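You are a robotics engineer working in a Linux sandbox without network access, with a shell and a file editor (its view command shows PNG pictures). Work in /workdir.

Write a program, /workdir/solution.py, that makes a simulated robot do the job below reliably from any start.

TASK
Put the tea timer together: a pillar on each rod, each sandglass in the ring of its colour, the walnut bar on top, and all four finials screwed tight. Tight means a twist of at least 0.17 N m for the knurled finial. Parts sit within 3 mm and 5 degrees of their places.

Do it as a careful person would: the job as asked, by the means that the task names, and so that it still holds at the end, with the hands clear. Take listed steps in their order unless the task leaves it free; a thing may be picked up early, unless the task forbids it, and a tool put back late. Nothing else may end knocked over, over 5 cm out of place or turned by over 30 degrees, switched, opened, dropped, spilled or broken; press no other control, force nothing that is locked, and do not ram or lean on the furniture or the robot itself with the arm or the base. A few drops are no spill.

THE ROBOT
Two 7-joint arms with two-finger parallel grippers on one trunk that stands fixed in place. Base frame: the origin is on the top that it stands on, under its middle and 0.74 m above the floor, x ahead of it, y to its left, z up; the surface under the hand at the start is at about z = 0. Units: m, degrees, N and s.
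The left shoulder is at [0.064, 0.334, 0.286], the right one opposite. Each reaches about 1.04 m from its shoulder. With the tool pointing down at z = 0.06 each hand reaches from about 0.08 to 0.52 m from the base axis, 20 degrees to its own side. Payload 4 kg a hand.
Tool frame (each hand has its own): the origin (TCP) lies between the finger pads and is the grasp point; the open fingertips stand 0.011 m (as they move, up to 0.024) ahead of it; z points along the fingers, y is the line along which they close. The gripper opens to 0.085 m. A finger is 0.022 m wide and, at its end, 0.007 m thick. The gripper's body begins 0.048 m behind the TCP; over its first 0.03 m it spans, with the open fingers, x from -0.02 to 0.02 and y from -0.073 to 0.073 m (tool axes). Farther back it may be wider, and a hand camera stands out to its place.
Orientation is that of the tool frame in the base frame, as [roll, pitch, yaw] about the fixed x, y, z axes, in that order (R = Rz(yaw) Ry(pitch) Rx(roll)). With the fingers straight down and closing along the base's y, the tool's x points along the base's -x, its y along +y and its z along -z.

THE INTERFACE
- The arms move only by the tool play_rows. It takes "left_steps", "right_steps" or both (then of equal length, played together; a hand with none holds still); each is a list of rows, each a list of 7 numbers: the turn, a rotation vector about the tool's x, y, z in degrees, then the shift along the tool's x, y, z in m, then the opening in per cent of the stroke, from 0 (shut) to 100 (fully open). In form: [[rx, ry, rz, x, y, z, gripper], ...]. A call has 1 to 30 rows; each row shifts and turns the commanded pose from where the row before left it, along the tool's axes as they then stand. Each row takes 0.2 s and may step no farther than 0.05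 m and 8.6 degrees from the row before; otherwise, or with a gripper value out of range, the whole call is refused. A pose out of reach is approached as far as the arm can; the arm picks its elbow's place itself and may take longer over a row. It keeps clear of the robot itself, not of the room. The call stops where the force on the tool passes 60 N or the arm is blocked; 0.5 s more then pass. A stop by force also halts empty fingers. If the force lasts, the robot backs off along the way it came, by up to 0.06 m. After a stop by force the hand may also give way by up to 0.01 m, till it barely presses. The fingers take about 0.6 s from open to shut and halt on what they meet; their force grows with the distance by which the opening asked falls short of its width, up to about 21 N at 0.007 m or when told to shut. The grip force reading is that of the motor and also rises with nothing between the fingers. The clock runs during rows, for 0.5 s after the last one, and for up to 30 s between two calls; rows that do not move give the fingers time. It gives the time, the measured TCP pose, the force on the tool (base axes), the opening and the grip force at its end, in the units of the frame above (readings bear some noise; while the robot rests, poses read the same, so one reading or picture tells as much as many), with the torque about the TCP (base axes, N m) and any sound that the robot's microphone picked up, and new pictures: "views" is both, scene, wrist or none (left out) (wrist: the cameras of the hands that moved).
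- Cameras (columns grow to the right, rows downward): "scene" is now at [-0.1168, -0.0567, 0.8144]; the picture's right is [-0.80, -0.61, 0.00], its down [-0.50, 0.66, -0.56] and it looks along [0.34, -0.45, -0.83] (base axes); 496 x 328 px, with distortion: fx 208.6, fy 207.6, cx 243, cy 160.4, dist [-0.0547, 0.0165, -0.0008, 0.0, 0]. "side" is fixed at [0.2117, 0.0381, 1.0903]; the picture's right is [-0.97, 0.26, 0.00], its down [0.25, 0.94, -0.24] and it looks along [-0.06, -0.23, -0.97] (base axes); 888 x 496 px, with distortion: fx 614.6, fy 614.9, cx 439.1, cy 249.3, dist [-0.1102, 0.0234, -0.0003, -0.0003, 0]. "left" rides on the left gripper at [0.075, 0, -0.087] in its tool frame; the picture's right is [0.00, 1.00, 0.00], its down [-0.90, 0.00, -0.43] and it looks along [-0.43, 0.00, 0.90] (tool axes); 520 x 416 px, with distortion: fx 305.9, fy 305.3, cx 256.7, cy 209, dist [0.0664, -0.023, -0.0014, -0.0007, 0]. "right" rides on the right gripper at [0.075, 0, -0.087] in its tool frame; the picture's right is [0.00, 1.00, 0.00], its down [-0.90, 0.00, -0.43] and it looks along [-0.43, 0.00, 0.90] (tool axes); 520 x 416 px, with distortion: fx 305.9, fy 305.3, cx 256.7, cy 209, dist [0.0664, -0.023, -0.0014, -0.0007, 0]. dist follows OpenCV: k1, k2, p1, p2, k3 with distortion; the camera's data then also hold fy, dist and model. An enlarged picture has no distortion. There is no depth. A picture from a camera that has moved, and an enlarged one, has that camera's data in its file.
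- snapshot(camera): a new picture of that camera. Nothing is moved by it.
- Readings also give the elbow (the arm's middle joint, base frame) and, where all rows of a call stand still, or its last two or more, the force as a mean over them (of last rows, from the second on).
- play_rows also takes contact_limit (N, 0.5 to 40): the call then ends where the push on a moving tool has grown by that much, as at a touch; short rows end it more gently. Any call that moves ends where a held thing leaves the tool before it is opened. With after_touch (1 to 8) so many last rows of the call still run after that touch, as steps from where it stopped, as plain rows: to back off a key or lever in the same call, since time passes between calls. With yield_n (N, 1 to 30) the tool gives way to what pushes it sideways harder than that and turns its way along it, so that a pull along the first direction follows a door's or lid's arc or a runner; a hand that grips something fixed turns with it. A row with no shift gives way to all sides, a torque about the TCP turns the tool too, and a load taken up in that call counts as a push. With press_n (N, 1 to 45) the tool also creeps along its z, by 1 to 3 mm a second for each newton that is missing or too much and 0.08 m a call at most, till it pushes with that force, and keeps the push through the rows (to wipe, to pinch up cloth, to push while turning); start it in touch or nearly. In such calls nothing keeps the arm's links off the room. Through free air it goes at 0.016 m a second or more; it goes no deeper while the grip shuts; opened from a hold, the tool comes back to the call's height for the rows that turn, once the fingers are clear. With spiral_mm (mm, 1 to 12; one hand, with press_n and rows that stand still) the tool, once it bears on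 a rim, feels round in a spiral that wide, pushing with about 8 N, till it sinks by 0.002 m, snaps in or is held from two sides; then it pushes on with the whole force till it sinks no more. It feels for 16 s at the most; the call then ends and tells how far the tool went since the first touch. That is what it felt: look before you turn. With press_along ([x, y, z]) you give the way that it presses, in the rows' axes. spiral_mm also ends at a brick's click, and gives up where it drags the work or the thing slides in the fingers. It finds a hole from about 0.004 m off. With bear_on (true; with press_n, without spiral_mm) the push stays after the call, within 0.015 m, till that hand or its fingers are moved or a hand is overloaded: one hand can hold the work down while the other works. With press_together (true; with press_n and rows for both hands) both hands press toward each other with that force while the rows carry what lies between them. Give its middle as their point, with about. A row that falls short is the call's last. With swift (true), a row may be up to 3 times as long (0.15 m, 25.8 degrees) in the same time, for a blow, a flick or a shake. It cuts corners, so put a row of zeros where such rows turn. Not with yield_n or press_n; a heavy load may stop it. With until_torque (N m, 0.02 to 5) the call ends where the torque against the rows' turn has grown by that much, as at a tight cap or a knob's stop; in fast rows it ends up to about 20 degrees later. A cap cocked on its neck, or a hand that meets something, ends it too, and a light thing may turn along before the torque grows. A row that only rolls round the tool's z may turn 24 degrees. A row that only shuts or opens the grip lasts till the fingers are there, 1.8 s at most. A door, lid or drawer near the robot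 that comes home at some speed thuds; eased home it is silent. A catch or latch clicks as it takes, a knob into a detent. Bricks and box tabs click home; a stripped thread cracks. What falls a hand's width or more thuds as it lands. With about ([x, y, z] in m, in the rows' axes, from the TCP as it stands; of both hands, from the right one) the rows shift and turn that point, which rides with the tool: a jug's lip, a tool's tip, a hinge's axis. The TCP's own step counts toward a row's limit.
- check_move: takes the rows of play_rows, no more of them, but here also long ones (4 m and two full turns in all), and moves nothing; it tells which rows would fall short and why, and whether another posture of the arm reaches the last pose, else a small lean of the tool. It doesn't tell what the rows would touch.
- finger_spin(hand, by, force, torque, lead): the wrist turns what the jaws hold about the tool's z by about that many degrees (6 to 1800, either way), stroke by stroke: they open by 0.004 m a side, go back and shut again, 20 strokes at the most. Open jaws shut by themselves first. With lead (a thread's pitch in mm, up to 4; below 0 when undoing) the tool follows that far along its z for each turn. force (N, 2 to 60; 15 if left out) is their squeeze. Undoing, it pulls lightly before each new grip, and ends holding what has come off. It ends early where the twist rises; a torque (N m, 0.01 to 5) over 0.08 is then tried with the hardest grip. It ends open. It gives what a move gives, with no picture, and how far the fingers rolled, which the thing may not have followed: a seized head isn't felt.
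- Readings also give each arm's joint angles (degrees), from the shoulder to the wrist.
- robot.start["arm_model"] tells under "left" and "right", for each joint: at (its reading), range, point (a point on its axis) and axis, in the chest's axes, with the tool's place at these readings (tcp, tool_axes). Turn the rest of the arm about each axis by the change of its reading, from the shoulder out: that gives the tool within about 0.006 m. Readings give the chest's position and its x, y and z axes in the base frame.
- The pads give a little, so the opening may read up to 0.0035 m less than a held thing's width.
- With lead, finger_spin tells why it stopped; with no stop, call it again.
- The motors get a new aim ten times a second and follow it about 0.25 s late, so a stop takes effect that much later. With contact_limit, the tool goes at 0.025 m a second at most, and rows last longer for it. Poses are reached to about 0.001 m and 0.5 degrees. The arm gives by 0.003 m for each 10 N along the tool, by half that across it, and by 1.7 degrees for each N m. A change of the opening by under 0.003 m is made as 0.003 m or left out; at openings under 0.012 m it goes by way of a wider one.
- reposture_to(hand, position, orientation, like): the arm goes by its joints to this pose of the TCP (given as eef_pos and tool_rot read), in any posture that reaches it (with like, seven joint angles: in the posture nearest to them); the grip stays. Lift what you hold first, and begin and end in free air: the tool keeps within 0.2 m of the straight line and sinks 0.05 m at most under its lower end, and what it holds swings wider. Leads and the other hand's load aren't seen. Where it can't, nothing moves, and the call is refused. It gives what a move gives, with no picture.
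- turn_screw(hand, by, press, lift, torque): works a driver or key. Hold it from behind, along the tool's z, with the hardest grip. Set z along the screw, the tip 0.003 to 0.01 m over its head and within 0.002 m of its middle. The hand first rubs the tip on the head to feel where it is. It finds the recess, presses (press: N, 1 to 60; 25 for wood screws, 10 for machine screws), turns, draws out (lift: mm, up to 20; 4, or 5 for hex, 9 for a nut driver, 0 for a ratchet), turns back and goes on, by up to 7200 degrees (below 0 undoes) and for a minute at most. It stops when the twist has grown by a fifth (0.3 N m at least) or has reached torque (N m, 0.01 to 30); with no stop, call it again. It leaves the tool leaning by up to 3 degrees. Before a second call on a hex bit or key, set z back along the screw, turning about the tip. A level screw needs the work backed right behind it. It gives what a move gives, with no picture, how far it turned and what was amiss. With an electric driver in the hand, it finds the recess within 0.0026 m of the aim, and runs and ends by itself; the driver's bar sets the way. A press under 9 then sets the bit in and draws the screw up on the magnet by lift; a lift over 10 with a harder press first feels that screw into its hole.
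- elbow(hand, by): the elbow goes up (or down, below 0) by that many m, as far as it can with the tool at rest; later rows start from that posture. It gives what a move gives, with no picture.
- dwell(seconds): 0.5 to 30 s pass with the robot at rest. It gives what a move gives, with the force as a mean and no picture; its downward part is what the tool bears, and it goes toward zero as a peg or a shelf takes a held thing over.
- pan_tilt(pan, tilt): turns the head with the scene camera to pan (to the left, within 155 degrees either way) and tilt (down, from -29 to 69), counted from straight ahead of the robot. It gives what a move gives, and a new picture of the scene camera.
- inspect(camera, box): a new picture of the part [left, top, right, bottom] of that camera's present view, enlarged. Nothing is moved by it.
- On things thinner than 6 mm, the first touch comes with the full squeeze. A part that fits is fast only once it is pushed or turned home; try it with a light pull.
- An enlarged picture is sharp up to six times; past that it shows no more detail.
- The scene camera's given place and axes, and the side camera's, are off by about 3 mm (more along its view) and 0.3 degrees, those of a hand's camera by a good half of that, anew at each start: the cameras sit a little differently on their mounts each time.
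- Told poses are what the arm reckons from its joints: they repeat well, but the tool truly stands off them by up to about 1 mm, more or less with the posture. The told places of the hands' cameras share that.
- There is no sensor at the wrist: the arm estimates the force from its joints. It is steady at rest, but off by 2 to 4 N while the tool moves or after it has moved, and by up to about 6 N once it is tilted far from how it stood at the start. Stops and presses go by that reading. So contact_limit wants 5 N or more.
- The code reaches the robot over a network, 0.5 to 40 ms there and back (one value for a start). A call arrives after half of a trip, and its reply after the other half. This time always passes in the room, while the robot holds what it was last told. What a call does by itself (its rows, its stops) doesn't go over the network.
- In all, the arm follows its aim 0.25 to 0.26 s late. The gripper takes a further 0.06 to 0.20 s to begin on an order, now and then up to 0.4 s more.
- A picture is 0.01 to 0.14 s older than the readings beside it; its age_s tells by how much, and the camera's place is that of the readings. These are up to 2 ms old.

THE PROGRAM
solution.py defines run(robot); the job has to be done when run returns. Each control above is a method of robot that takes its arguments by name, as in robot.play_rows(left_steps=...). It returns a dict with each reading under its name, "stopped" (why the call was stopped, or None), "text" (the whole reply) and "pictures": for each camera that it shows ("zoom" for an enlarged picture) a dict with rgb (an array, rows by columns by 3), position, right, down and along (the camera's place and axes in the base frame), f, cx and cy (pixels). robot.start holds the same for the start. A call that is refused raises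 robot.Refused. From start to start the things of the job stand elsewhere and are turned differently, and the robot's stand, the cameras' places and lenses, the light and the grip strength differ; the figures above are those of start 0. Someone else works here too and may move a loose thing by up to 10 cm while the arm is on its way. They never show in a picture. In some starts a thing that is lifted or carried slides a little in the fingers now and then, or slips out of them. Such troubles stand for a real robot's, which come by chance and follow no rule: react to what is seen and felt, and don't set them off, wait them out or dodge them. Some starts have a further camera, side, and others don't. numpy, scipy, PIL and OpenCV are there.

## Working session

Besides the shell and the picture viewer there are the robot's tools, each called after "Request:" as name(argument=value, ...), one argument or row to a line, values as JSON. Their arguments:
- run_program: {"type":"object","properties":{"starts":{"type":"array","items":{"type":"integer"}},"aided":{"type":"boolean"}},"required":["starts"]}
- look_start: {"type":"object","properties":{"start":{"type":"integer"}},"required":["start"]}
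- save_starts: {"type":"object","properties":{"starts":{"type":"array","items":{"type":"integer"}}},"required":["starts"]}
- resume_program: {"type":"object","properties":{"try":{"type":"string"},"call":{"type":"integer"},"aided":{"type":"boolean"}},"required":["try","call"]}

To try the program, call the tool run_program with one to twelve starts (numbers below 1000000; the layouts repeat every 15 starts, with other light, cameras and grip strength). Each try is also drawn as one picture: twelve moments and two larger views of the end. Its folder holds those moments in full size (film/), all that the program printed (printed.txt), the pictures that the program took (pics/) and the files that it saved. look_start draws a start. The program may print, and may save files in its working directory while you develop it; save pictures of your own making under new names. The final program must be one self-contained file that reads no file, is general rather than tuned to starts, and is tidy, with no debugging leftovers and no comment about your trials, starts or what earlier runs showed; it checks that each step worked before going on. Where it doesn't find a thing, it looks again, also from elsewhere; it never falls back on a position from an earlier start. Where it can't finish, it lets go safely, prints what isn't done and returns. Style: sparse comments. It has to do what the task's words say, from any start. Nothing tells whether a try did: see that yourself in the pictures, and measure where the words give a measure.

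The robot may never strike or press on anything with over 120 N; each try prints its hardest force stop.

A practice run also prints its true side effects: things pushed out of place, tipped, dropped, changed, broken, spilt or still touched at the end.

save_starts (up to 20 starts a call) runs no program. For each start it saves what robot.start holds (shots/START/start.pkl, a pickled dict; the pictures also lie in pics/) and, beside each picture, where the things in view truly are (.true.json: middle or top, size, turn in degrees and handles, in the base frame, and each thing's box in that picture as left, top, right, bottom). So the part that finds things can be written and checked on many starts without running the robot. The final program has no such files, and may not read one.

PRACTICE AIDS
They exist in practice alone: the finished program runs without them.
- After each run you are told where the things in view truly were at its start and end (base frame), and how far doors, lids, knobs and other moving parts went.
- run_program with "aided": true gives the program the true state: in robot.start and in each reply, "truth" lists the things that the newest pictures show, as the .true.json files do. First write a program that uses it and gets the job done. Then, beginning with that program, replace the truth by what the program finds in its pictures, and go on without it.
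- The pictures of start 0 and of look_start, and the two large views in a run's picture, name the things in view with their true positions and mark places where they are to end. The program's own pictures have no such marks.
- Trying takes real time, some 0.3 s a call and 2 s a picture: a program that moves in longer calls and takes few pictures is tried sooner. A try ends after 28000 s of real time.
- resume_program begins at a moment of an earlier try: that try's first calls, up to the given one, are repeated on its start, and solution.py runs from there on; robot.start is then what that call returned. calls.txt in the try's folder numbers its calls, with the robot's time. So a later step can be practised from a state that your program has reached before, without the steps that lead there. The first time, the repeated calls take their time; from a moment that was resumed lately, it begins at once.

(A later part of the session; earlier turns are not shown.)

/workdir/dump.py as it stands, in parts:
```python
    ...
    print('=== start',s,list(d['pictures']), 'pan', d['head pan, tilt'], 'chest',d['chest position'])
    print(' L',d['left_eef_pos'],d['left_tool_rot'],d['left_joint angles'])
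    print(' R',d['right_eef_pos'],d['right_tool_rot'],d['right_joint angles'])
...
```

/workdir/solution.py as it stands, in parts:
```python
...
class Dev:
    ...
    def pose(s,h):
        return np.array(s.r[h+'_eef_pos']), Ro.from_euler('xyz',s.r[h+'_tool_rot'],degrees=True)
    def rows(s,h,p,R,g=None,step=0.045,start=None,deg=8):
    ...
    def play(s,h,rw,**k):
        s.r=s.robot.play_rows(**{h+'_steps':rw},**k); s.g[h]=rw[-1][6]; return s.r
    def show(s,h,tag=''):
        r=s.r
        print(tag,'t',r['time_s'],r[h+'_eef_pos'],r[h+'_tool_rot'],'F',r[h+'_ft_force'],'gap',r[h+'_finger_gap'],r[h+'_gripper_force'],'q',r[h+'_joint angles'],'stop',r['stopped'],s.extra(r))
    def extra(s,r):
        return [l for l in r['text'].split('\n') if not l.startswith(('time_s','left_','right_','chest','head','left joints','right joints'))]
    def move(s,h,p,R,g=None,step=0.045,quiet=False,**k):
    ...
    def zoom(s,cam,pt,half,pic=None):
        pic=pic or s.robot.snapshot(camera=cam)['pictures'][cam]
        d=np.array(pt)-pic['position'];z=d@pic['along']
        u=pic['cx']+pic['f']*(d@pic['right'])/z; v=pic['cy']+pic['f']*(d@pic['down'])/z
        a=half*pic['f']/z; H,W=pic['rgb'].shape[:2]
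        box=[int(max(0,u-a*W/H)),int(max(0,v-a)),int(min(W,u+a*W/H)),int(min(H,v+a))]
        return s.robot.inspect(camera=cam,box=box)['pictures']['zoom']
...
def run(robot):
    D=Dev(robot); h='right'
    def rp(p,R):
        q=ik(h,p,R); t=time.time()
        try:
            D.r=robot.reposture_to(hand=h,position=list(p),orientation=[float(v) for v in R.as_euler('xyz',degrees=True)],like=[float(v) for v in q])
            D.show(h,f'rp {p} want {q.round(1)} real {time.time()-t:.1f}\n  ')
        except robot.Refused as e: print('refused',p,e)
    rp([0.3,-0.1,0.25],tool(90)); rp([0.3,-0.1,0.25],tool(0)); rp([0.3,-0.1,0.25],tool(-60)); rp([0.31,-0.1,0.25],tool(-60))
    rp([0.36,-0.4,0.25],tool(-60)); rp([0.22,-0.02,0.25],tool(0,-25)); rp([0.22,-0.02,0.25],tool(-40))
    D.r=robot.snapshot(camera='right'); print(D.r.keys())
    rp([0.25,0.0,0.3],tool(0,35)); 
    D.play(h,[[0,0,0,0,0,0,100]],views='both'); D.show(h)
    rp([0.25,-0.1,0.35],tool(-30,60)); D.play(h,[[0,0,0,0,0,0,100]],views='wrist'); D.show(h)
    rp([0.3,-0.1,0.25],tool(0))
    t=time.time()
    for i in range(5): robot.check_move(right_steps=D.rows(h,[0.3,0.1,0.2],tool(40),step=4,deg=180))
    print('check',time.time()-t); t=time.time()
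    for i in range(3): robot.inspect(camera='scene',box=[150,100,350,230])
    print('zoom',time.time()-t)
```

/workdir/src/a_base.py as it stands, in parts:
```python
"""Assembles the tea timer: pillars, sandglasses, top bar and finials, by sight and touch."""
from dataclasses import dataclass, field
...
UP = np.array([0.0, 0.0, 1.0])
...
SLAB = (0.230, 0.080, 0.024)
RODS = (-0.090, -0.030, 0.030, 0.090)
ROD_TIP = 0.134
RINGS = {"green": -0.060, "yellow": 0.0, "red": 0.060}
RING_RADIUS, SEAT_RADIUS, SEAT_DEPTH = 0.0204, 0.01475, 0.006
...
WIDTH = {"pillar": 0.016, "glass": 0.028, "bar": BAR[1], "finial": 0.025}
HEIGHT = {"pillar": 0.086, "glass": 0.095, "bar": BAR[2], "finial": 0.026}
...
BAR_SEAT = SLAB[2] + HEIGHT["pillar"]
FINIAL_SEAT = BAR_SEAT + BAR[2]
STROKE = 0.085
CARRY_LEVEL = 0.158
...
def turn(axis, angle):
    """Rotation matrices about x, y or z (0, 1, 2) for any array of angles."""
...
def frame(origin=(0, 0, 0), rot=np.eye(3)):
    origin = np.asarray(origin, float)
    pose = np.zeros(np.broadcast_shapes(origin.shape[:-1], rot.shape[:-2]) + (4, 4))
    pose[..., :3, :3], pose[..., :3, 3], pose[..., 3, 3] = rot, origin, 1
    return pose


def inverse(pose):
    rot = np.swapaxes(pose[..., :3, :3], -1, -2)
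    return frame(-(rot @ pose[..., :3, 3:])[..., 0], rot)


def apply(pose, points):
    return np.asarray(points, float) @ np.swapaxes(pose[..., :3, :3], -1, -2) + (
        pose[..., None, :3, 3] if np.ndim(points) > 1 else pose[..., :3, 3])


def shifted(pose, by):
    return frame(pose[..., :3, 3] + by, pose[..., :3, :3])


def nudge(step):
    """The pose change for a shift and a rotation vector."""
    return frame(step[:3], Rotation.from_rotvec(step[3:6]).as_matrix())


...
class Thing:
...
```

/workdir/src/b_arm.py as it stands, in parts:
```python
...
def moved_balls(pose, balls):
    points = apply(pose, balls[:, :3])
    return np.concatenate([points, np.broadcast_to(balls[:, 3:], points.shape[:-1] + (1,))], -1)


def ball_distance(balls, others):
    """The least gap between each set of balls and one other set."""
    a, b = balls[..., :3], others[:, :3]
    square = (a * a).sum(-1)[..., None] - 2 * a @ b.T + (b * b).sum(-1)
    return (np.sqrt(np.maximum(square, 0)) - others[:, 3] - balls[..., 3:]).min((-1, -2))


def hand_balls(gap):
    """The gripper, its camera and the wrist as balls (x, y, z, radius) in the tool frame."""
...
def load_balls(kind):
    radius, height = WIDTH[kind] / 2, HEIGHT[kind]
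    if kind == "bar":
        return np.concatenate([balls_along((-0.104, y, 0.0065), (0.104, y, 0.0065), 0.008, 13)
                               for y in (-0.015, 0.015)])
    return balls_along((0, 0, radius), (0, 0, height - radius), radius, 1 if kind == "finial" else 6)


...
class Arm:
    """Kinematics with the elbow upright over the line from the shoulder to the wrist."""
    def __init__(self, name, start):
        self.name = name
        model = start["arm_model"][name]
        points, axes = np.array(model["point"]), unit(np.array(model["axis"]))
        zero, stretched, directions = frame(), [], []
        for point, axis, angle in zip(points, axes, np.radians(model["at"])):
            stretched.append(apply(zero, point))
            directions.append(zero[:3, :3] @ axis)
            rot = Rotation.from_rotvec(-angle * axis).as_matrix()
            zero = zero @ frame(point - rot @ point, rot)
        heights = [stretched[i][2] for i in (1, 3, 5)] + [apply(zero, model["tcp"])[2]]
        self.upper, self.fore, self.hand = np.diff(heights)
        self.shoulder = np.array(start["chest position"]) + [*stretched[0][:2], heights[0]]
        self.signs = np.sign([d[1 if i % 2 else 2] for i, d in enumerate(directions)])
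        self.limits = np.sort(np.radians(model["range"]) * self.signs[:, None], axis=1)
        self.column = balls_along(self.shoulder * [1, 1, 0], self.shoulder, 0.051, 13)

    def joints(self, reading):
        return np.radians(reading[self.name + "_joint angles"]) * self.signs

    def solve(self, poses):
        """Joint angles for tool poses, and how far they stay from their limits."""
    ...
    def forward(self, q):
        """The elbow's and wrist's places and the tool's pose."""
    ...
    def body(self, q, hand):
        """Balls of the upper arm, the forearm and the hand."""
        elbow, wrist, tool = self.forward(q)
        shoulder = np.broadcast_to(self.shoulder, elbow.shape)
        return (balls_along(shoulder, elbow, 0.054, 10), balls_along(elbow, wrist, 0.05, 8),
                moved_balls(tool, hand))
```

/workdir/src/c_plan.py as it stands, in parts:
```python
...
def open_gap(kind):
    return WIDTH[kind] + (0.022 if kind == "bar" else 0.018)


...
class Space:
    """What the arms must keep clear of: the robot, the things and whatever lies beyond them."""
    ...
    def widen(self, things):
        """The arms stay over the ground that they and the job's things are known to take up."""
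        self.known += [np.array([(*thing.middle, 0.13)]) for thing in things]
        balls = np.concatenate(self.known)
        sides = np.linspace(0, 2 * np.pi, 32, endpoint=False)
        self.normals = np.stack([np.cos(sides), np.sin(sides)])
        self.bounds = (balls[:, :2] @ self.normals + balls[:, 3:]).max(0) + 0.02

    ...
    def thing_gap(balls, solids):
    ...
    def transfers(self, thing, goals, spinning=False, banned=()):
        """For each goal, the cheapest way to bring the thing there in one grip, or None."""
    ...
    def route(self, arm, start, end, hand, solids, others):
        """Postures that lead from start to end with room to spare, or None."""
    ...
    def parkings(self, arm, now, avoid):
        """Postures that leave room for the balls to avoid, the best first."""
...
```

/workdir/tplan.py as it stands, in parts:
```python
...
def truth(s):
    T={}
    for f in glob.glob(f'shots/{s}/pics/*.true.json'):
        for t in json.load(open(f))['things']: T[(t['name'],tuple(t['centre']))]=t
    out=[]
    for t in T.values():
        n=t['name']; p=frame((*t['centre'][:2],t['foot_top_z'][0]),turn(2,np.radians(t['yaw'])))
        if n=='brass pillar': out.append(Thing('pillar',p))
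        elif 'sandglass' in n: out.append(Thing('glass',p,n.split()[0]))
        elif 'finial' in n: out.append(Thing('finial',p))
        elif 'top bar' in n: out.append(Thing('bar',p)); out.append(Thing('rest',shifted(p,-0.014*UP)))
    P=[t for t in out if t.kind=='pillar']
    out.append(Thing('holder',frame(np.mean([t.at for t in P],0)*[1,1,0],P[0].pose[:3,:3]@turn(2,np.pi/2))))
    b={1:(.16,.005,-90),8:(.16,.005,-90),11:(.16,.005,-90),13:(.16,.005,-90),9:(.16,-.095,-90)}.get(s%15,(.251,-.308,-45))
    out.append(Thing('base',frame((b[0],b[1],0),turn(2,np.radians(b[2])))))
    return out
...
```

```bash
cd /workdir; cat > src/d_drive.py <<'E'


# ---------------------------------------------------------------- driving the robot

class Dropped(Trouble):
    """The held thing has left the fingers."""


class Blocked(Trouble):
    """The arm cannot take the planned way."""


class Driver:
    """Moves the arms and keeps track of what they were told and what they hold."""

    def __init__(self, robot, space):
        self.robot, self.space, self.reading = robot, space, robot.start
        self.aim = {arm: self.tool(arm) for arm in space.arms}
        self.opening = {arm: 100.0 for arm in space.arms}
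        self.held = {}

    def call(self, control, **arguments):
        try:
            reply = getattr(self.robot, control)(**arguments)
        except self.robot.Refused as refusal:
            raise Blocked(f"{control} was refused: {refusal}") from None
        if "left_eef_pos" in reply:
            self.reading = reply
        return reply

    def tool(self, arm):
        rot = Rotation.from_euler("xyz", self.reading[arm.name + "_tool_rot"], degrees=True)
        return frame(self.reading[arm.name + "_eef_pos"], rot.as_matrix())

    def gap(self, arm):
        return self.reading[arm.name + "_finger_gap"]

    def hand(self, arm):
        balls = hand_balls(self.gap(arm))
        if arm in self.held:
            thing, grasp = self.held[arm]
            balls = np.concatenate([balls, moved_balls(grasp, load_balls(thing.kind))])
        return balls

    def balls(self, arm):
        return np.concatenate(arm.body(arm.joints(self.reading), self.hand(arm)))

    def check_hold(self, arm):
        if arm in self.held and self.gap(arm) < WIDTH[self.held[arm][0].kind] - 0.006:
            raise Dropped(f"the {self.held.pop(arm)[0].name} slipped out of the fingers")

    def steps(self, arm, poses, pace):
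        """Rows that lead through the poses, and the pose that each of them ends at."""
        rows, ends, at = [], [], self.aim[arm]
        for pose in poses:
            spin = Rotation.from_matrix(at[:3, :3].T @ pose[:3, :3]).as_rotvec()
            way = pose[:3, 3] - at[:3, 3]
            count = int(max(np.linalg.norm(way) / pace, np.linalg.norm(spin) / 0.1)) + 1
            for _ in range(count):
                step = np.r_[at[:3, :3].T @ way, spin] / count
                rows.append([*np.degrees(step[3:]).tolist(), *step[:3].tolist(), self.opening[arm]])
                at = at @ nudge(step)
                ends.append(at)
        return rows, ends

    def can_follow(self, arm, poses):
        rows = self.steps(arm, poses, 0.045)[0][:30]
        return "short" not in self.call("check_move", **{arm.name + "_steps": rows})["text"]

    def follow(self, arm, poses, pace=0.025, touch=None):
        """Moves in straight lines through the poses; tells whether it got to the last unhindered."""
        rows, ends = self.steps(arm, poses, pace)
        options = {"contact_limit": touch} if touch else {}
        for first in range(0, len(rows), 30):
            reply = self.call("play_rows", **{arm.name + "_steps": rows[first:first + 30]}, **options)
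            trail = np.array([self.aim[arm]] + ends[first:first + 30])
            self.aim[arm] = trail[-1]
            if reply["stopped"]:
                self.aim[arm] = nearest_on(trail, self.tool(arm))
            self.check_hold(arm)
            if reply["stopped"]:
                return False
        return True

    def miss(self, arm, pose):
        return pose[:3, 3] - self.tool(arm)[:3, 3]

    def settle(self, arm, pose, within=0.0004):
        """Trims the aim until the tool stands at the pose; returns the trim."""
        for _ in range(3):
            miss = self.miss(arm, pose)
            if np.hypot(*miss[:2]) < within:
                break
            self.follow(arm, [shifted(self.aim[arm], 0.7 * np.clip(miss, -0.003, 0.003))])
        return self.aim[arm][:3, 3] - pose[:3, 3]

    def grip(self, arm, gap):
        self.opening[arm] = float(np.clip(100 * gap / STROKE, 0, 100))
        self.call("play_rows", **{arm.name + "_steps": [[0, 0, 0, 0, 0, 0, self.opening[arm]]]})

    def release(self, arm, gap):
        self.held.pop(arm, None)
        self.grip(arm, gap)

    def rise(self, arm):
        """Takes the hand and its load straight up out of the things."""
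        balls = moved_balls(self.aim[arm], self.hand(arm))
        up = CARRY_LEVEL - (balls[:, 2] - balls[:, 3]).min()
        if up > 0.01:
            self.follow(arm, [shifted(self.aim[arm], up * UP)], touch=15)

    def repose(self, arm, q, pose=None):
        pose = arm.forward(q)[2] if pose is None else pose
        angles = Rotation.from_matrix(pose[:3, :3]).as_euler("xyz", degrees=True)
        reply = self.call("reposture_to", hand=arm.name, position=pose[:3, 3].tolist(),
                          orientation=angles.tolist(), like=np.degrees(q * arm.signs).tolist())
        self.aim[arm] = self.tool(arm) if reply["stopped"] else pose
        self.check_hold(arm)
        if reply["stopped"]:
            raise Blocked(reply["stopped"])

    def way_to(self, arm, q):
        space = self.space
        solids = space.solids([self.held[arm][0]] if arm in self.held else [])
        return space.route(arm, arm.joints(self.reading), q, self.hand(arm), solids, self.balls(space.other(arm)))

    def park(self, arm, avoid):
        for q in self.space.parkings(arm, arm.joints(self.reading), avoid):
            path = self.way_to(arm, q)
            if path:
                for posture in path[1:]:
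                    self.repose(arm, posture)
                return
        raise Blocked(f"the {arm.name} arm has nowhere to make way")

    def make_room(self, arm, poses):
        """Has the other arm make way if it stands near the way through these poses."""
        stations = np.concatenate([[arm.joints(self.reading)], arm.solve(np.array(poses))[0]])
        q = np.concatenate([np.linspace(a, b, 2 + int(np.abs(b - a)[:6].max() / 0.1))
                            for a, b in zip(stations, stations[1:])])
        swept = np.concatenate(arm.body(q, self.hand(arm)), -2).reshape(-1, 4)
        other = self.space.other(arm)
        if ball_distance(self.balls(other)[2:], swept) < 0.05:
            self.park(other, swept)

    def travel(self, arm, poses):
        """Goes through the free air to the first pose, with room for the rest."""
        q = arm.solve(poses[0])[0]
        try:
            self.make_room(arm, poses)
        except Blocked:
            self.park(self.space.other(arm), np.concatenate(arm.body(q, self.hand(arm))))
        path = self.way_to(arm, q)
        if path is None:
            raise Blocked(f"the {arm.name} arm has no clear way")
        for posture in path[1:-1]:
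            self.repose(arm, posture)
        self.repose(arm, q, poses[0])


def nearest_on(trail, pose):
    """The pose on a trail of poses that lies nearest to the given one."""
    starts, ways = trail[:-1, :3, 3], np.diff(trail[:, :3, 3], axis=0)
    shares = np.clip(((pose[:3, 3] - starts) * ways).sum(1) / np.maximum((ways ** 2).sum(1), 1e-12), 0, 1)
    points = starts + shares[:, None] * ways
    k = np.linalg.norm(points - pose[:3, 3], axis=1).argmin()
    return frame(points[k], trail[k + int(shares[k] > 0.5), :3, :3])
E
cat > aided.py <<'E'

import pickle, time
LOG=open('log.txt','w')
def log(*a): print(*a,file=LOG,flush=True)
np.set_printoptions(precision=4,suppress=True,linewidth=170)
def from_truth(t):
    n=t['name']; p=frame((*t['centre'][:2],t['foot_top_z'][0]),turn(2,np.radians(t['yaw'])))
    if n=='brass pillar': return Thing('pillar',p)
    if 'sandglass' in n: return Thing('glass',p,n.split()[0])
    if 'finial' in n: return Thing('finial',p)
    if 'top bar' in n: return Thing('bar',p)
    if 'timer base' in n: return Thing('base',p)
class LD(Driver):
    n=0; shots=[]
    def call(s,control,**a):
        r=Driver.call(s,control,**a); s.n+=1
        h='left' if ('left_steps' in a or a.get('hand')=='left') else 'right'
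        ex=[l for l in r['text'].split('\n') if not l.startswith(('time_s','left_','right_','chest','head','left joints','right joints'))]
        if 'left_eef_pos' in r: log(s.n,control,h[0],r['time_s'],r[h+'_eef_pos'],r[h+'_tool_rot'],'F',r[h+'_ft_force'],'T',r[h+'_torque'][2],'gap',r[h+'_finger_gap'],{k:v for k,v in a.items() if k in('contact_limit','by','torque','spiral_mm')},ex)
        elif control=='check_move': log(s.n,control,ex)
        if r.get('pictures'): s.shots.append(dict(n=s.n,control=control,args=a,truth=r.get('truth'),reading={k:v for k,v in s.reading.items() if k not in('pictures','truth','text','arm_model')},held={k.name:(v[0].kind,v[0].colour,v[1]) for k,v in s.held.items()},tag=s.tag,pic={c:{k:v for k,v in p.items() if k!='rgb'} for c,p in r['pictures'].items()}))
        return r
def run(robot):
    st=robot.start; arms=[Arm(h,st) for h in('left','right')]; S=Space(arms,st); D=LD(robot,S); D.tag='survey'
    try: job(robot,st,arms,S,D)
    except Trouble as e:
        log('TROUBLE',repr(e)); print('TROUBLE',repr(e))
        D.tag='after'; D.call('dwell',seconds=2)
        for c in ('left','right','side'): r=D.call('snapshot',camera=c); log([t for t in r['truth'] if t['tilt']])
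        for b in ([60,40,260,172],[230,40,430,172],[60,150,260,282],[230,150,430,282]): D.call('inspect',camera='scene',box=b)
    finally: pickle.dump(D.shots,open('shots.pkl','wb'))
def job(robot,st,arms,S,D):
    def merge(tr):
        for t in tr:
            x=from_truth(t)
            if x and not any(y.kind==x.kind and np.linalg.norm(y.at-x.at)<0.02 for y in S.things): S.things.append(x)
    merge(st['truth'])
    for b in ([60,40,260,172],[230,40,430,172],[60,150,260,282],[230,150,430,282]): merge(D.call('inspect',camera='scene',box=b)['truth'])
    P=[t for t in S.things if t.kind=='pillar']; bar=[t for t in S.things if t.kind=='bar'][0]
    S.things=[t for t in S.things if t.kind!='base']
    S.things+=[Thing('rest',shifted(bar.pose,-0.014*UP)),Thing('holder',frame(np.mean([t.at for t in P],0)*[1,1,0],P[0].pose[:3,:3]@turn(2,np.pi/2)))]
    b=(.251,-.308,-45) if P[0].at[1]<0 else (.16,-.095 if P[0].at[1]<0.165 else .005,-90)
    B=Thing('base',frame((b[0],b[1],0),turn(2,np.radians(b[2])))); S.things.append(B); S.widen(S.things)
    def truth(r,thing,at):
        c=[t for t in r['truth'] if from_truth(t) and from_truth(t).kind==thing.kind and from_truth(t).colour==thing.colour]
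        c.sort(key=lambda t:np.linalg.norm(np.array(t['centre'])-at))
        return c[0] if c else None
    def zoom(arm,pt,k=2.4):
        p=D.call('snapshot',camera=arm.name); pic=p['pictures'][arm.name]
        d=pt-pic['position'];z=d@pic['along']; u=pic['cx']+pic['f']*(d@pic['right'])/z; v=pic['cy']+pic['f']*(d@pic['down'])/z
        u=np.clip(u,260/k,520-260/k); v=np.clip(v,208/k,416-208/k)
        D.call('inspect',camera=arm.name,box=[int(u-260/k),int(v-208/k),int(u+260/k),int(v+208/k)]); return p
    def pick(thing,plan):
        arm=plan.arm; D.grip(arm,open_gap(thing.kind)); D.travel(arm,plan.pick.poses); D.tag='gate '+thing.kind
        t=truth(D.call('snapshot',camera=arm.name),thing,thing.middle); log('  see',t)
        if t and np.linalg.norm(np.array(t['centre'][:2])-thing.at[:2])>0.004:
            log('MOVED'); print('moved',thing.name); thing.pose=from_truth(t).pose; return False
        if not D.can_follow(arm,plan.pick.poses[1:]): raise Blocked('pick')
        D.follow(arm,plan.pick.poses[1:-1]); D.tag='near '+thing.kind
        t=truth(D.call('snapshot',camera=arm.name),thing,thing.middle); log('  see',t)
        if t and np.linalg.norm(np.array(t['centre'][:2])-thing.at[:2])>0.004:
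            log('MOVED LATE'); print('moved late',thing.name); thing.pose=from_truth(t).pose; D.follow(arm,plan.pick.poses[-2::-1]); return False
        D.follow(arm,plan.pick.poses[-1:],0.005,touch=8); D.settle(arm,plan.pick.poses[-1],0.0006)
        D.grip(arm,0); g=inverse(D.tool(arm))@plan.pick.poses[-1]@plan.grasp; g[1,3]=0
        D.held[arm]=(thing,g); D.check_hold(arm)
        D.follow(arm,plan.pick.poses[-2::-1]); D.tag='lifted '+thing.kind
        t=truth(zoom(arm,(D.tool(arm)@g)[:3,3]),thing,D.tool(arm)[:3,3]); log('  lifted',t,'expect',apply(D.tool(arm)@g,(0,0,HEIGHT[thing.kind]/2)))
        return True
    def place(thing,plan,mouth,final):
        arm=plan.arm; g=D.held[arm][1]; D.travel(arm,plan.place.poses); D.tag='hover '+thing.kind
        mid=apply(D.tool(arm)@g,(0,0,HEIGHT[thing.kind]/2))
        r=zoom(arm,(D.tool(arm)@g)[:3,3]-0.03*UP); t=truth(r,thing,mid); log('  hover',t,'expect',mid)
        if t and np.linalg.norm(t['centre']-mid)>0.002: print('slid',thing.name,t['centre']-mid,t['tilt']); g=inverse(D.tool(arm))@shifted(D.tool(arm)@g,t['centre']-mid)
        end=plan.place.poses[-1]@plan.grasp@inverse(g)
        tb=[t for t in r['truth'] if 'timer base' in t['name']]
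        if tb and mouth: end=shifted(end,np.r_[np.array(tb[0]['centre'][:2])-B.at[:2],0])
        over=shifted(end,(mouth+0.004)*UP)
        if not D.can_follow(arm,[end]): raise Blocked('place')
        D.follow(arm,[over],0.012); trim=D.settle(arm,over)*[1,1,0]
        for k in range(2):
            D.follow(arm,[shifted(end,trim+max(mouth-0.01,0)*UP)],0.003,touch=6) and D.follow(arm,[shifted(end,trim-0.004*UP)],0.005,touch=7)
            left=-D.miss(arm,end)[2]; log('  left to go',left)
            if left<0.0025+(0.006 if thing.kind=='finial' and mouth else 0): break
            print('spiral',thing.name,round(left,4))
            D.call('play_rows',**{arm.name+'_steps':[[0]*7]*3},press_n=8,spiral_mm=3,press_along=(-D.aim[arm][2,:3]).tolist()); D.aim[arm]=D.tool(arm); trim=-D.miss(arm,end)*[1,1,0]
        if thing.kind=='finial' and mouth:
            for k in range(3):
                r=D.call('finger_spin',hand=arm.name,by=1800,lead=1.0,torque=0.22)
                if r['fingers rolled']<1700: break
            D.aim[arm]=D.tool(arm)
        D.release(arm,open_gap(thing.kind)); thing.pose=final
        D.follow(arm,[shifted(D.aim[arm],0.04*UP),shifted(plan.place.poses[0],0*UP)] if plan.place.poses[0][2,3]>D.aim[arm][2,3]+0.04 else [shifted(D.aim[arm],0.04*UP)]); D.tag='placed '+thing.kind
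        log('  placed',truth(D.call('snapshot',camera=arm.name),thing,thing.middle))
    for kind in ('pillar','glass','bar','finial'):
        loose=[t for t in S.things if t.kind==kind]
        slots={'pillar':[(x,0,SLAB[2]) for x in RODS],'glass':[(RINGS[t.colour],0,0.018) for t in loose if kind=='glass'],'bar':[(0,0,BAR_SEAT)],'finial':[(x,0,FINIAL_SEAT) for x in RODS]}[kind]
        mouth={'pillar':ROD_TIP-SLAB[2],'glass':SEAT_DEPTH,'bar':ROD_TIP-BAR_SEAT,'finial':ROD_TIP-FINIAL_SEAT}[kind]
        while loose:
            goals=[B.pose@frame(s) for s in slots]
            M=[S.transfers(t,goals,kind=='finial') for t in loose]
            C=np.array([[1e3 if p is None or (kind=='glass' and i!=j) else p.cost for j,p in enumerate(row)] for i,row in enumerate(M)])
            ii,jj=linear_sum_assignment(C); k=C[ii,jj].argmin(); i,j=ii[k],jj[k]
            if C[i,j]>7:
                spots=[B.pose@frame((x,y,0)) for x in (-0.08,0,0.08) for y in (0.11,0.16)]
                spots=[s for s in spots if S.thing_gap(np.array([[*s[:3,3],0.04]]),S.solids())>0]
                best=None
                for t in loose:
                    for sp,p in zip(spots,S.transfers(t,spots)):
                        if p and (best is None or p.cost<best[0]):
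                            old=t.pose; t.pose=sp; on=[q.cost for q in S.transfers(t,goals,kind=='finial') if q]; t.pose=old
                            if on and (best is None or p.cost+min(on)<best[0]): best=(p.cost+min(on),t,sp,p)
                _,t,sp,p=best; log('RELAY',t.name,t.at,p.arm.name,p.cost)
                if pick(t,p): place(t,p,0,sp)
                continue
            log('PLAN',loose[i].name,loose[i].at,M[i][j].arm.name,C[i,j])
            if pick(loose[i],M[i][j]):
                place(loose[i],M[i][j],mouth,goals[j]); loose.pop(i); slots.pop(j)
    for c in ('left','right','side'): D.call('snapshot',camera=c)
    print('done')
E
cat src/a_base.py src/b_arm.py src/c_plan.py src/d_drive.py aided.py > solution.py; python3 -m py_compile solution.py
```

```text
(no output)
```

Request:
run_program(
  starts=[0,1,2,7,9,13],
  aided=true,
)

```text
start 0: the program ran to its end; ended at 81 s after 70 calls; force stops 0; side effects: none; picture: runs/007_start0/film.png
truly, at the start (base frame, m): brass pillar middle [0.069, -0.222, 0.055], turned -41.0 degrees; brass pillar middle [0.108, -0.178, 0.055], turned -41.0 degrees; brass pillar middle [0.146, -0.135, 0.055], turned -41.0 degrees; brass pillar middle [0.184, -0.091, 0.055], turned -41.0 degrees; green sandglass middle [0.135, -0.03, 0.048], turned -67.0 degrees; yellow sandglass middle [-0.08, -0.229, 0.048], turned -60.0 degrees; red sandglass middle [0.03, -0.125, 0.048], turned -44.0 degrees; walnut top bar middle [0.482, -0.443, 0.021], turned -53.0 degrees; knurled finial middle [0.33, -0.534, 0.013], turned -64.0 degrees; knurled finial middle [0.437, -0.581, 0.013], turned -29.0 degrees; knurled finial middle [0.266, -0.465, 0.013], turned -46.0 degrees; knurled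 finial middle [0.306, -0.594, 0.013], turned -58.0 degrees; bar rest middle [0.482, -0.443, 0.007], turned -53.0 degrees; marble timer base middle [0.251, -0.308, 0.067], turned -45.0 degrees
truly, at the end (base frame, m): brass pillar middle [0.069, -0.222, 0.055], turned -41.0 degrees; brass pillar middle [0.108, -0.179, 0.055], turned -37.0 degrees; brass pillar middle [0.188, -0.244, 0.067], turned -41.0 degrees; brass pillar middle [0.314, -0.372, 0.067], turned -116.0 degrees; green sandglass middle [0.135, -0.03, 0.048], turned -67.0 degrees; yellow sandglass middle [-0.08, -0.229, 0.048], turned -60.0 degrees; red sandglass middle [0.03, -0.125, 0.048], turned -44.0 degrees; walnut top bar middle [0.482, -0.443, 0.021], turned -53.0 degrees; knurled finial middle [0.33, -0.534, 0.013], turned -64.0 degrees; knurled finial middle [0.437, -0.581, 0.013], turned -29.0 degrees; knurled finial middle [0.266, -0.465, 0.013], turned -46.0 degrees; knurled finial middle [0.306, -0.594, 0.013], turned -58.0 degrees; pillar holder middle [0.127, -0.157, 0.016], turned -41.0 degrees; marble timer base middle [0.251, -0.308, 0.067], turned -45.0 degrees; copper pipe middle [-0.152, 0.025, 0.108], turned -45.0 degrees; pipe holder middle [-0.152, 0.025, 0.023], turned -45.0 degrees
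TROUBLE Dropped('the pillar slipped out of the fingers')

start 1: the program ran to its end; ended at 522 s after 274 calls; force stops 0; side effects: none; picture: runs/007_start1/film.png
truly, at the start (base frame, m): brass pillar middle [0.087, 0.185, 0.055], turned -90.0 degrees; brass pillar middle [0.145, 0.185, 0.055], turned -90.0 degrees; brass pillar middle [0.203, 0.185, 0.055], turned -90.0 degrees; brass pillar middle [0.261, 0.185, 0.055], turned -90.0 degrees; green sandglass middle [0.141, 0.377, 0.048], turned -95.0 degrees; yellow sandglass middle [0.014, 0.196, 0.048], turned -106.0 degrees; red sandglass middle [0.219, 0.341, 0.048], turned -82.0 degrees; walnut top bar middle [0.313, -0.286, 0.021], turned -92.0 degrees; knurled finial middle [-0.023, -0.102, 0.013], turned -72.0 degrees; knurled finial middle [0.01, -0.25, 0.013], turned -108.0 degrees; knurled finial middle [0.169, -0.198, 0.013], turned -84.0 degrees; knurled finial middle [0.246, -0.142, 0.013], turned -127.0 degrees; marble timer base middle [0.16, 0.005, 0.067], turned -90.0 degrees; pillar holder middle [0.174, 0.185, 0.016], turned -90.0 degrees; teak slat middle [0.335, 0.655, 0.021], turned -90.0 degrees; teak slat middle [0.26, 0.655, 0.021], turned -90.0 degrees
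truly, at the end (base frame, m): brass pillar middle [0.159, 0.095, 0.067], turned -60.0 degrees; brass pillar middle [0.16, -0.025, 0.067], turned -75.0 degrees; brass pillar middle [0.16, 0.034, 0.067], turned -75.0 degrees; brass pillar middle [0.159, -0.086, 0.067], turned -90.0 degrees; green sandglass middle [0.159, 0.065, 0.065], turned 160.0 degrees; yellow sandglass middle [0.16, 0.004, 0.065], turned 121.0 degrees; red sandglass middle [0.159, -0.056, 0.065], turned 53.0 degrees; walnut top bar middle [0.159, 0.005, 0.116], turned -90.0 degrees; knurled finial middle [0.16, 0.095, 0.139], turned 163.0 degrees; knurled finial middle [0.01, -0.25, 0.013], turned -108.0 degrees; knurled finial middle [0.16, -0.085, 0.139], turned 61.0 degrees; knurled finial middle [0.16, -0.025, 0.139], turned 1.0 degrees; marble timer base middle [0.16, 0.005, 0.067], turned -90.0 degrees; pillar holder middle [0.174, 0.185, 0.016], turned -90.0 degrees; bar rest middle [0.313, -0.286, 0.007], turned -92.0 degrees
spiral yellow sandglass 0.0042
TROUBLE Blocked('reposture_to was refused: it found no way there; nothing moved')

start 2: the program ran to its end; ended at 201 s after 159 calls; force stops 0; side effects: none; picture: runs/007_start2/film.png
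truly, at the start (base frame, m): brass pillar middle [0.078, -0.186, 0.055], turned -42.0 degrees; brass pillar middle [0.117, -0.143, 0.055], turned -42.0 degrees; brass pillar middle [0.156, -0.1, 0.055], turned -42.0 degrees; brass pillar middle [0.194, -0.057, 0.055], turned -42.0 degrees; green sandglass middle [0.129, 0.037, 0.048], turned -17.0 degrees; yellow sandglass middle [-0.009, -0.278, 0.048], turned -16.0 degrees; red sandglass middle [0.067, -0.062, 0.048], turned -56.0 degrees; walnut top bar middle [0.48, -0.426, 0.021], turned -62.0 degrees; knurled finial middle [0.297, -0.477, 0.013], turned -77.0 degrees; knurled finial middle [0.458, -0.562, 0.013], turned -45.0 degrees; knurled finial middle [0.331, -0.539, 0.013], turned -20.0 degrees; knurled finial middle [0.262, -0.518, 0.013], turned -46.0 degrees; bar rest middle [0.48, -0.426, 0.007], turned -62.0 degrees; marble timer base middle [0.251, -0.308, 0.067], turned -45.0 degrees
truly, at the end (base frame, m): brass pillar middle [0.272, -0.329, 0.067], turned -72.0 degrees; brass pillar middle [0.229, -0.287, 0.067], turned -27.0 degrees; brass pillar middle [0.187, -0.245, 0.067], turned -42.0 degrees; brass pillar middle [0.314, -0.372, 0.067], turned -117.0 degrees; green sandglass middle [0.209, -0.266, 0.065], turned -62.0 degrees; yellow sandglass middle [-0.009, -0.278, 0.048], turned -16.0 degrees; red sandglass middle [0.293, -0.35, 0.065], turned -177.0 degrees; walnut top bar middle [0.48, -0.426, 0.021], turned -62.0 degrees; knurled finial middle [0.297, -0.477, 0.013], turned -77.0 degrees; knurled finial middle [0.458, -0.562, 0.013], turned -45.0 degrees; knurled finial middle [0.331, -0.539, 0.013], turned -20.0 degrees; knurled finial middle [0.262, -0.518, 0.013], turned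 -46.0 degrees; bar rest middle [0.48, -0.426, 0.007], turned -62.0 degrees; pillar holder middle [0.136, -0.122, 0.016], turned -42.0 degrees; marble timer base middle [0.251, -0.308, 0.067], turned -45.0 degrees; copper pipe middle [-0.152, 0.025, 0.108], turned -45.0 degrees
TROUBLE Blocked('pick')

start 7: the program ran to its end; ended at 179 s after 152 calls; force stops 0; side effects: timer red is still touched; picture: runs/007_start7/film.png
truly, at the start (base frame, m): brass pillar middle [0.12, -0.192, 0.055], turned -27.0 degrees; brass pillar middle [0.146, -0.14, 0.055], turned -27.0 degrees; brass pillar middle [0.173, -0.089, 0.055], turned -27.0 degrees; brass pillar middle [0.199, -0.037, 0.055], turned -27.0 degrees; green sandglass middle [0.086, 0.021, 0.048], turned -12.0 degrees; yellow sandglass middle [-0.02, -0.21, 0.048], turned -17.0 degrees; red sandglass middle [0.029, -0.091, 0.048], turned -73.0 degrees; walnut top bar middle [0.502, -0.33, 0.021], turned -8.0 degrees; knurled finial middle [0.194, -0.483, 0.013], turned -62.0 degrees; knurled finial middle [0.303, -0.598, 0.013], turned -60.0 degrees; knurled finial middle [0.365, -0.45, 0.013], turned -19.0 degrees; knurled finial middle [0.252, -0.545, 0.013], turned -50.0 degrees; bar rest middle [0.502, -0.33, 0.007], turned -8.0 degrees; marble timer base middle [0.251, -0.308, 0.067], turned -45.0 degrees
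truly, at the end (base frame, m): brass pillar middle [0.187, -0.244, 0.067], turned -42.0 degrees; brass pillar middle [0.23, -0.287, 0.067], turned -27.0 degrees; brass pillar middle [0.272, -0.329, 0.067], turned -87.0 degrees; brass pillar middle [0.314, -0.372, 0.067], turned -99.0 degrees; green sandglass middle [0.086, 0.021, 0.048], turned -12.0 degrees; yellow sandglass middle [0.25, -0.308, 0.065], turned 29.0 degrees; red sandglass middle [0.029, -0.091, 0.205], turned -73.0 degrees; walnut top bar middle [0.502, -0.33, 0.021], turned -8.0 degrees; knurled finial middle [0.194, -0.483, 0.013], turned -62.0 degrees; knurled finial middle [0.303, -0.598, 0.013], turned -60.0 degrees; knurled finial middle [0.365, -0.45, 0.013], turned -19.0 degrees; knurled finial middle [0.252, -0.545, 0.013], turned -50.0 degrees; copper pipe middle [-0.152, 0.025, 0.108], turned -45.0 degrees; pillar holder middle [0.16, -0.115, 0.016], turned -27.0 degrees; pipe holder middle [-0.152, 0.025, 0.023], turned -45.0 degrees; marble timer base middle [0.251, -0.308, 0.067], turned -45.0 degrees
TROUBLE Blocked('the right arm has nowhere to make way')

start 9: the program ran to its end; ended at 196 s after 162 calls; force stops 0; side effects: none; picture: runs/007_start9/film.png
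truly, at the start (base frame, m): brass pillar middle [0.06, 0.16, 0.055], turned -94.0 degrees; brass pillar middle [0.118, 0.155, 0.055], turned -94.0 degrees; brass pillar middle [0.176, 0.151, 0.055], turned -94.0 degrees; brass pillar middle [0.234, 0.146, 0.055], turned -94.0 degrees; green sandglass middle [0.308, 0.173, 0.048], turned -63.0 degrees; yellow sandglass middle [0.035, 0.248, 0.048], turned -118.0 degrees; red sandglass middle [0.194, 0.269, 0.048], turned -64.0 degrees; walnut top bar middle [0.292, -0.303, 0.021], turned -88.0 degrees; knurled finial middle [0.065, -0.189, 0.013], turned -88.0 degrees; knurled finial middle [0.02, -0.259, 0.013], turned -101.0 degrees; knurled finial middle [0.124, -0.265, 0.013], turned -54.0 degrees; knurled finial middle [0.068, -0.254, 0.013], turned -76.0 degrees; teak slat middle [0.335, 0.555, 0.021], turned -90.0 degrees; bar rest middle [0.292, -0.303, 0.007], turned -88.0 degrees; teak slat middle [0.26, 0.555, 0.021], turned -90.0 degrees; slat rest middle [0.26, 0.555, 0.007], turned -90.0 degrees
truly, at the end (base frame, m): brass pillar middle [0.16, -0.005, 0.067], turned -154.0 degrees; brass pillar middle [0.16, -0.065, 0.067], turned -65.0 degrees; brass pillar middle [0.16, -0.126, 0.067], turned -109.0 degrees; brass pillar middle [0.16, -0.185, 0.067], turned -125.0 degrees; green sandglass middle [0.161, -0.035, 0.065], turned -108.0 degrees; yellow sandglass middle [0.035, 0.248, 0.048], turned -118.0 degrees; red sandglass middle [0.161, -0.155, 0.065], turned 26.0 degrees; walnut top bar middle [0.292, -0.303, 0.021], turned -88.0 degrees; knurled finial middle [0.065, -0.189, 0.013], turned -88.0 degrees; knurled finial middle [0.02, -0.259, 0.013], turned -101.0 degrees; knurled finial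 middle [0.124, -0.265, 0.013], turned -54.0 degrees; knurled finial middle [0.068, -0.254, 0.013], turned -76.0 degrees; copper pipe middle [0.11, 0.425, 0.108], turned -90.0 degrees; pillar holder middle [0.147, 0.153, 0.016], turned -94.0 degrees; pipe holder middle [0.11, 0.425, 0.023], turned -90.0 degrees; blue filter middle [0.1, 0.51, 0.017], turned -90.0 degrees
TROUBLE Blocked('pick')

start 13: the program ran to its end; ended at 212 s after 183 calls; force stops 0; side effects: none; picture: runs/007_start13/film.png
truly, at the start (base frame, m): brass pillar middle [0.049, 0.179, 0.055], turned -93.0 degrees; brass pillar middle [0.107, 0.176, 0.055], turned -93.0 degrees; brass pillar middle [0.165, 0.173, 0.055], turned -93.0 degrees; brass pillar middle [0.223, 0.171, 0.055], turned -93.0 degrees; green sandglass middle [0.221, 0.288, 0.048], turned -86.0 degrees; yellow sandglass middle [0.147, 0.255, 0.048], turned -53.0 degrees; red sandglass middle [0.209, 0.353, 0.048], turned -77.0 degrees; walnut top bar middle [0.192, -0.272, 0.021], turned -87.0 degrees; knurled finial middle [-0.013, -0.166, 0.013], turned -71.0 degrees; knurled finial middle [0.067, -0.24, 0.013], turned -113.0 degrees; knurled finial middle [-0.014, -0.101, 0.013], turned -97.0 degrees; knurled finial middle [0.115, -0.259, 0.013], turned -96.0 degrees; marble timer base middle [0.16, 0.005, 0.067], turned -90.0 degrees; teak slat middle [0.335, 0.655, 0.021], turned -90.0 degrees; copper pipe middle [0.11, 0.525, 0.108], turned -90.0 degrees; teak slat middle [0.26, 0.655, 0.021], turned -90.0 degrees
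truly, at the end (base frame, m): brass pillar middle [0.16, 0.095, 0.067], turned -155.0 degrees; brass pillar middle [0.16, -0.085, 0.067], turned -78.0 degrees; brass pillar middle [0.16, 0.035, 0.067], turned -63.0 degrees; brass pillar middle [0.16, -0.025, 0.067], turned -93.0 degrees; green sandglass middle [0.16, 0.066, 0.065], turned -90.0 degrees; yellow sandglass middle [0.161, 0.005, 0.065], turned 37.0 degrees; red sandglass middle [0.161, -0.055, 0.065], turned 73.0 degrees; walnut top bar middle [0.192, -0.272, 0.021], turned -87.0 degrees; knurled finial middle [-0.013, -0.166, 0.013], turned -71.0 degrees; knurled finial middle [0.067, -0.24, 0.013], turned -113.0 degrees; knurled finial middle [-0.014, -0.101, 0.013], turned -97.0 degrees; knurled finial middle [0.115, -0.259, 0.013], turned -96.0 degrees; copper pipe middle [0.11, 0.525, 0.108], turned -90.0 degrees; bar rest middle [0.192, -0.272, 0.007], turned -87.0 degrees; marble timer base middle [0.16, 0.005, 0.067], turned -90.0 degrees; teak slat middle [0.335, 0.655, 0.021], turned -90.0 degrees
TROUBLE Blocked('the left arm has no clear way')
```

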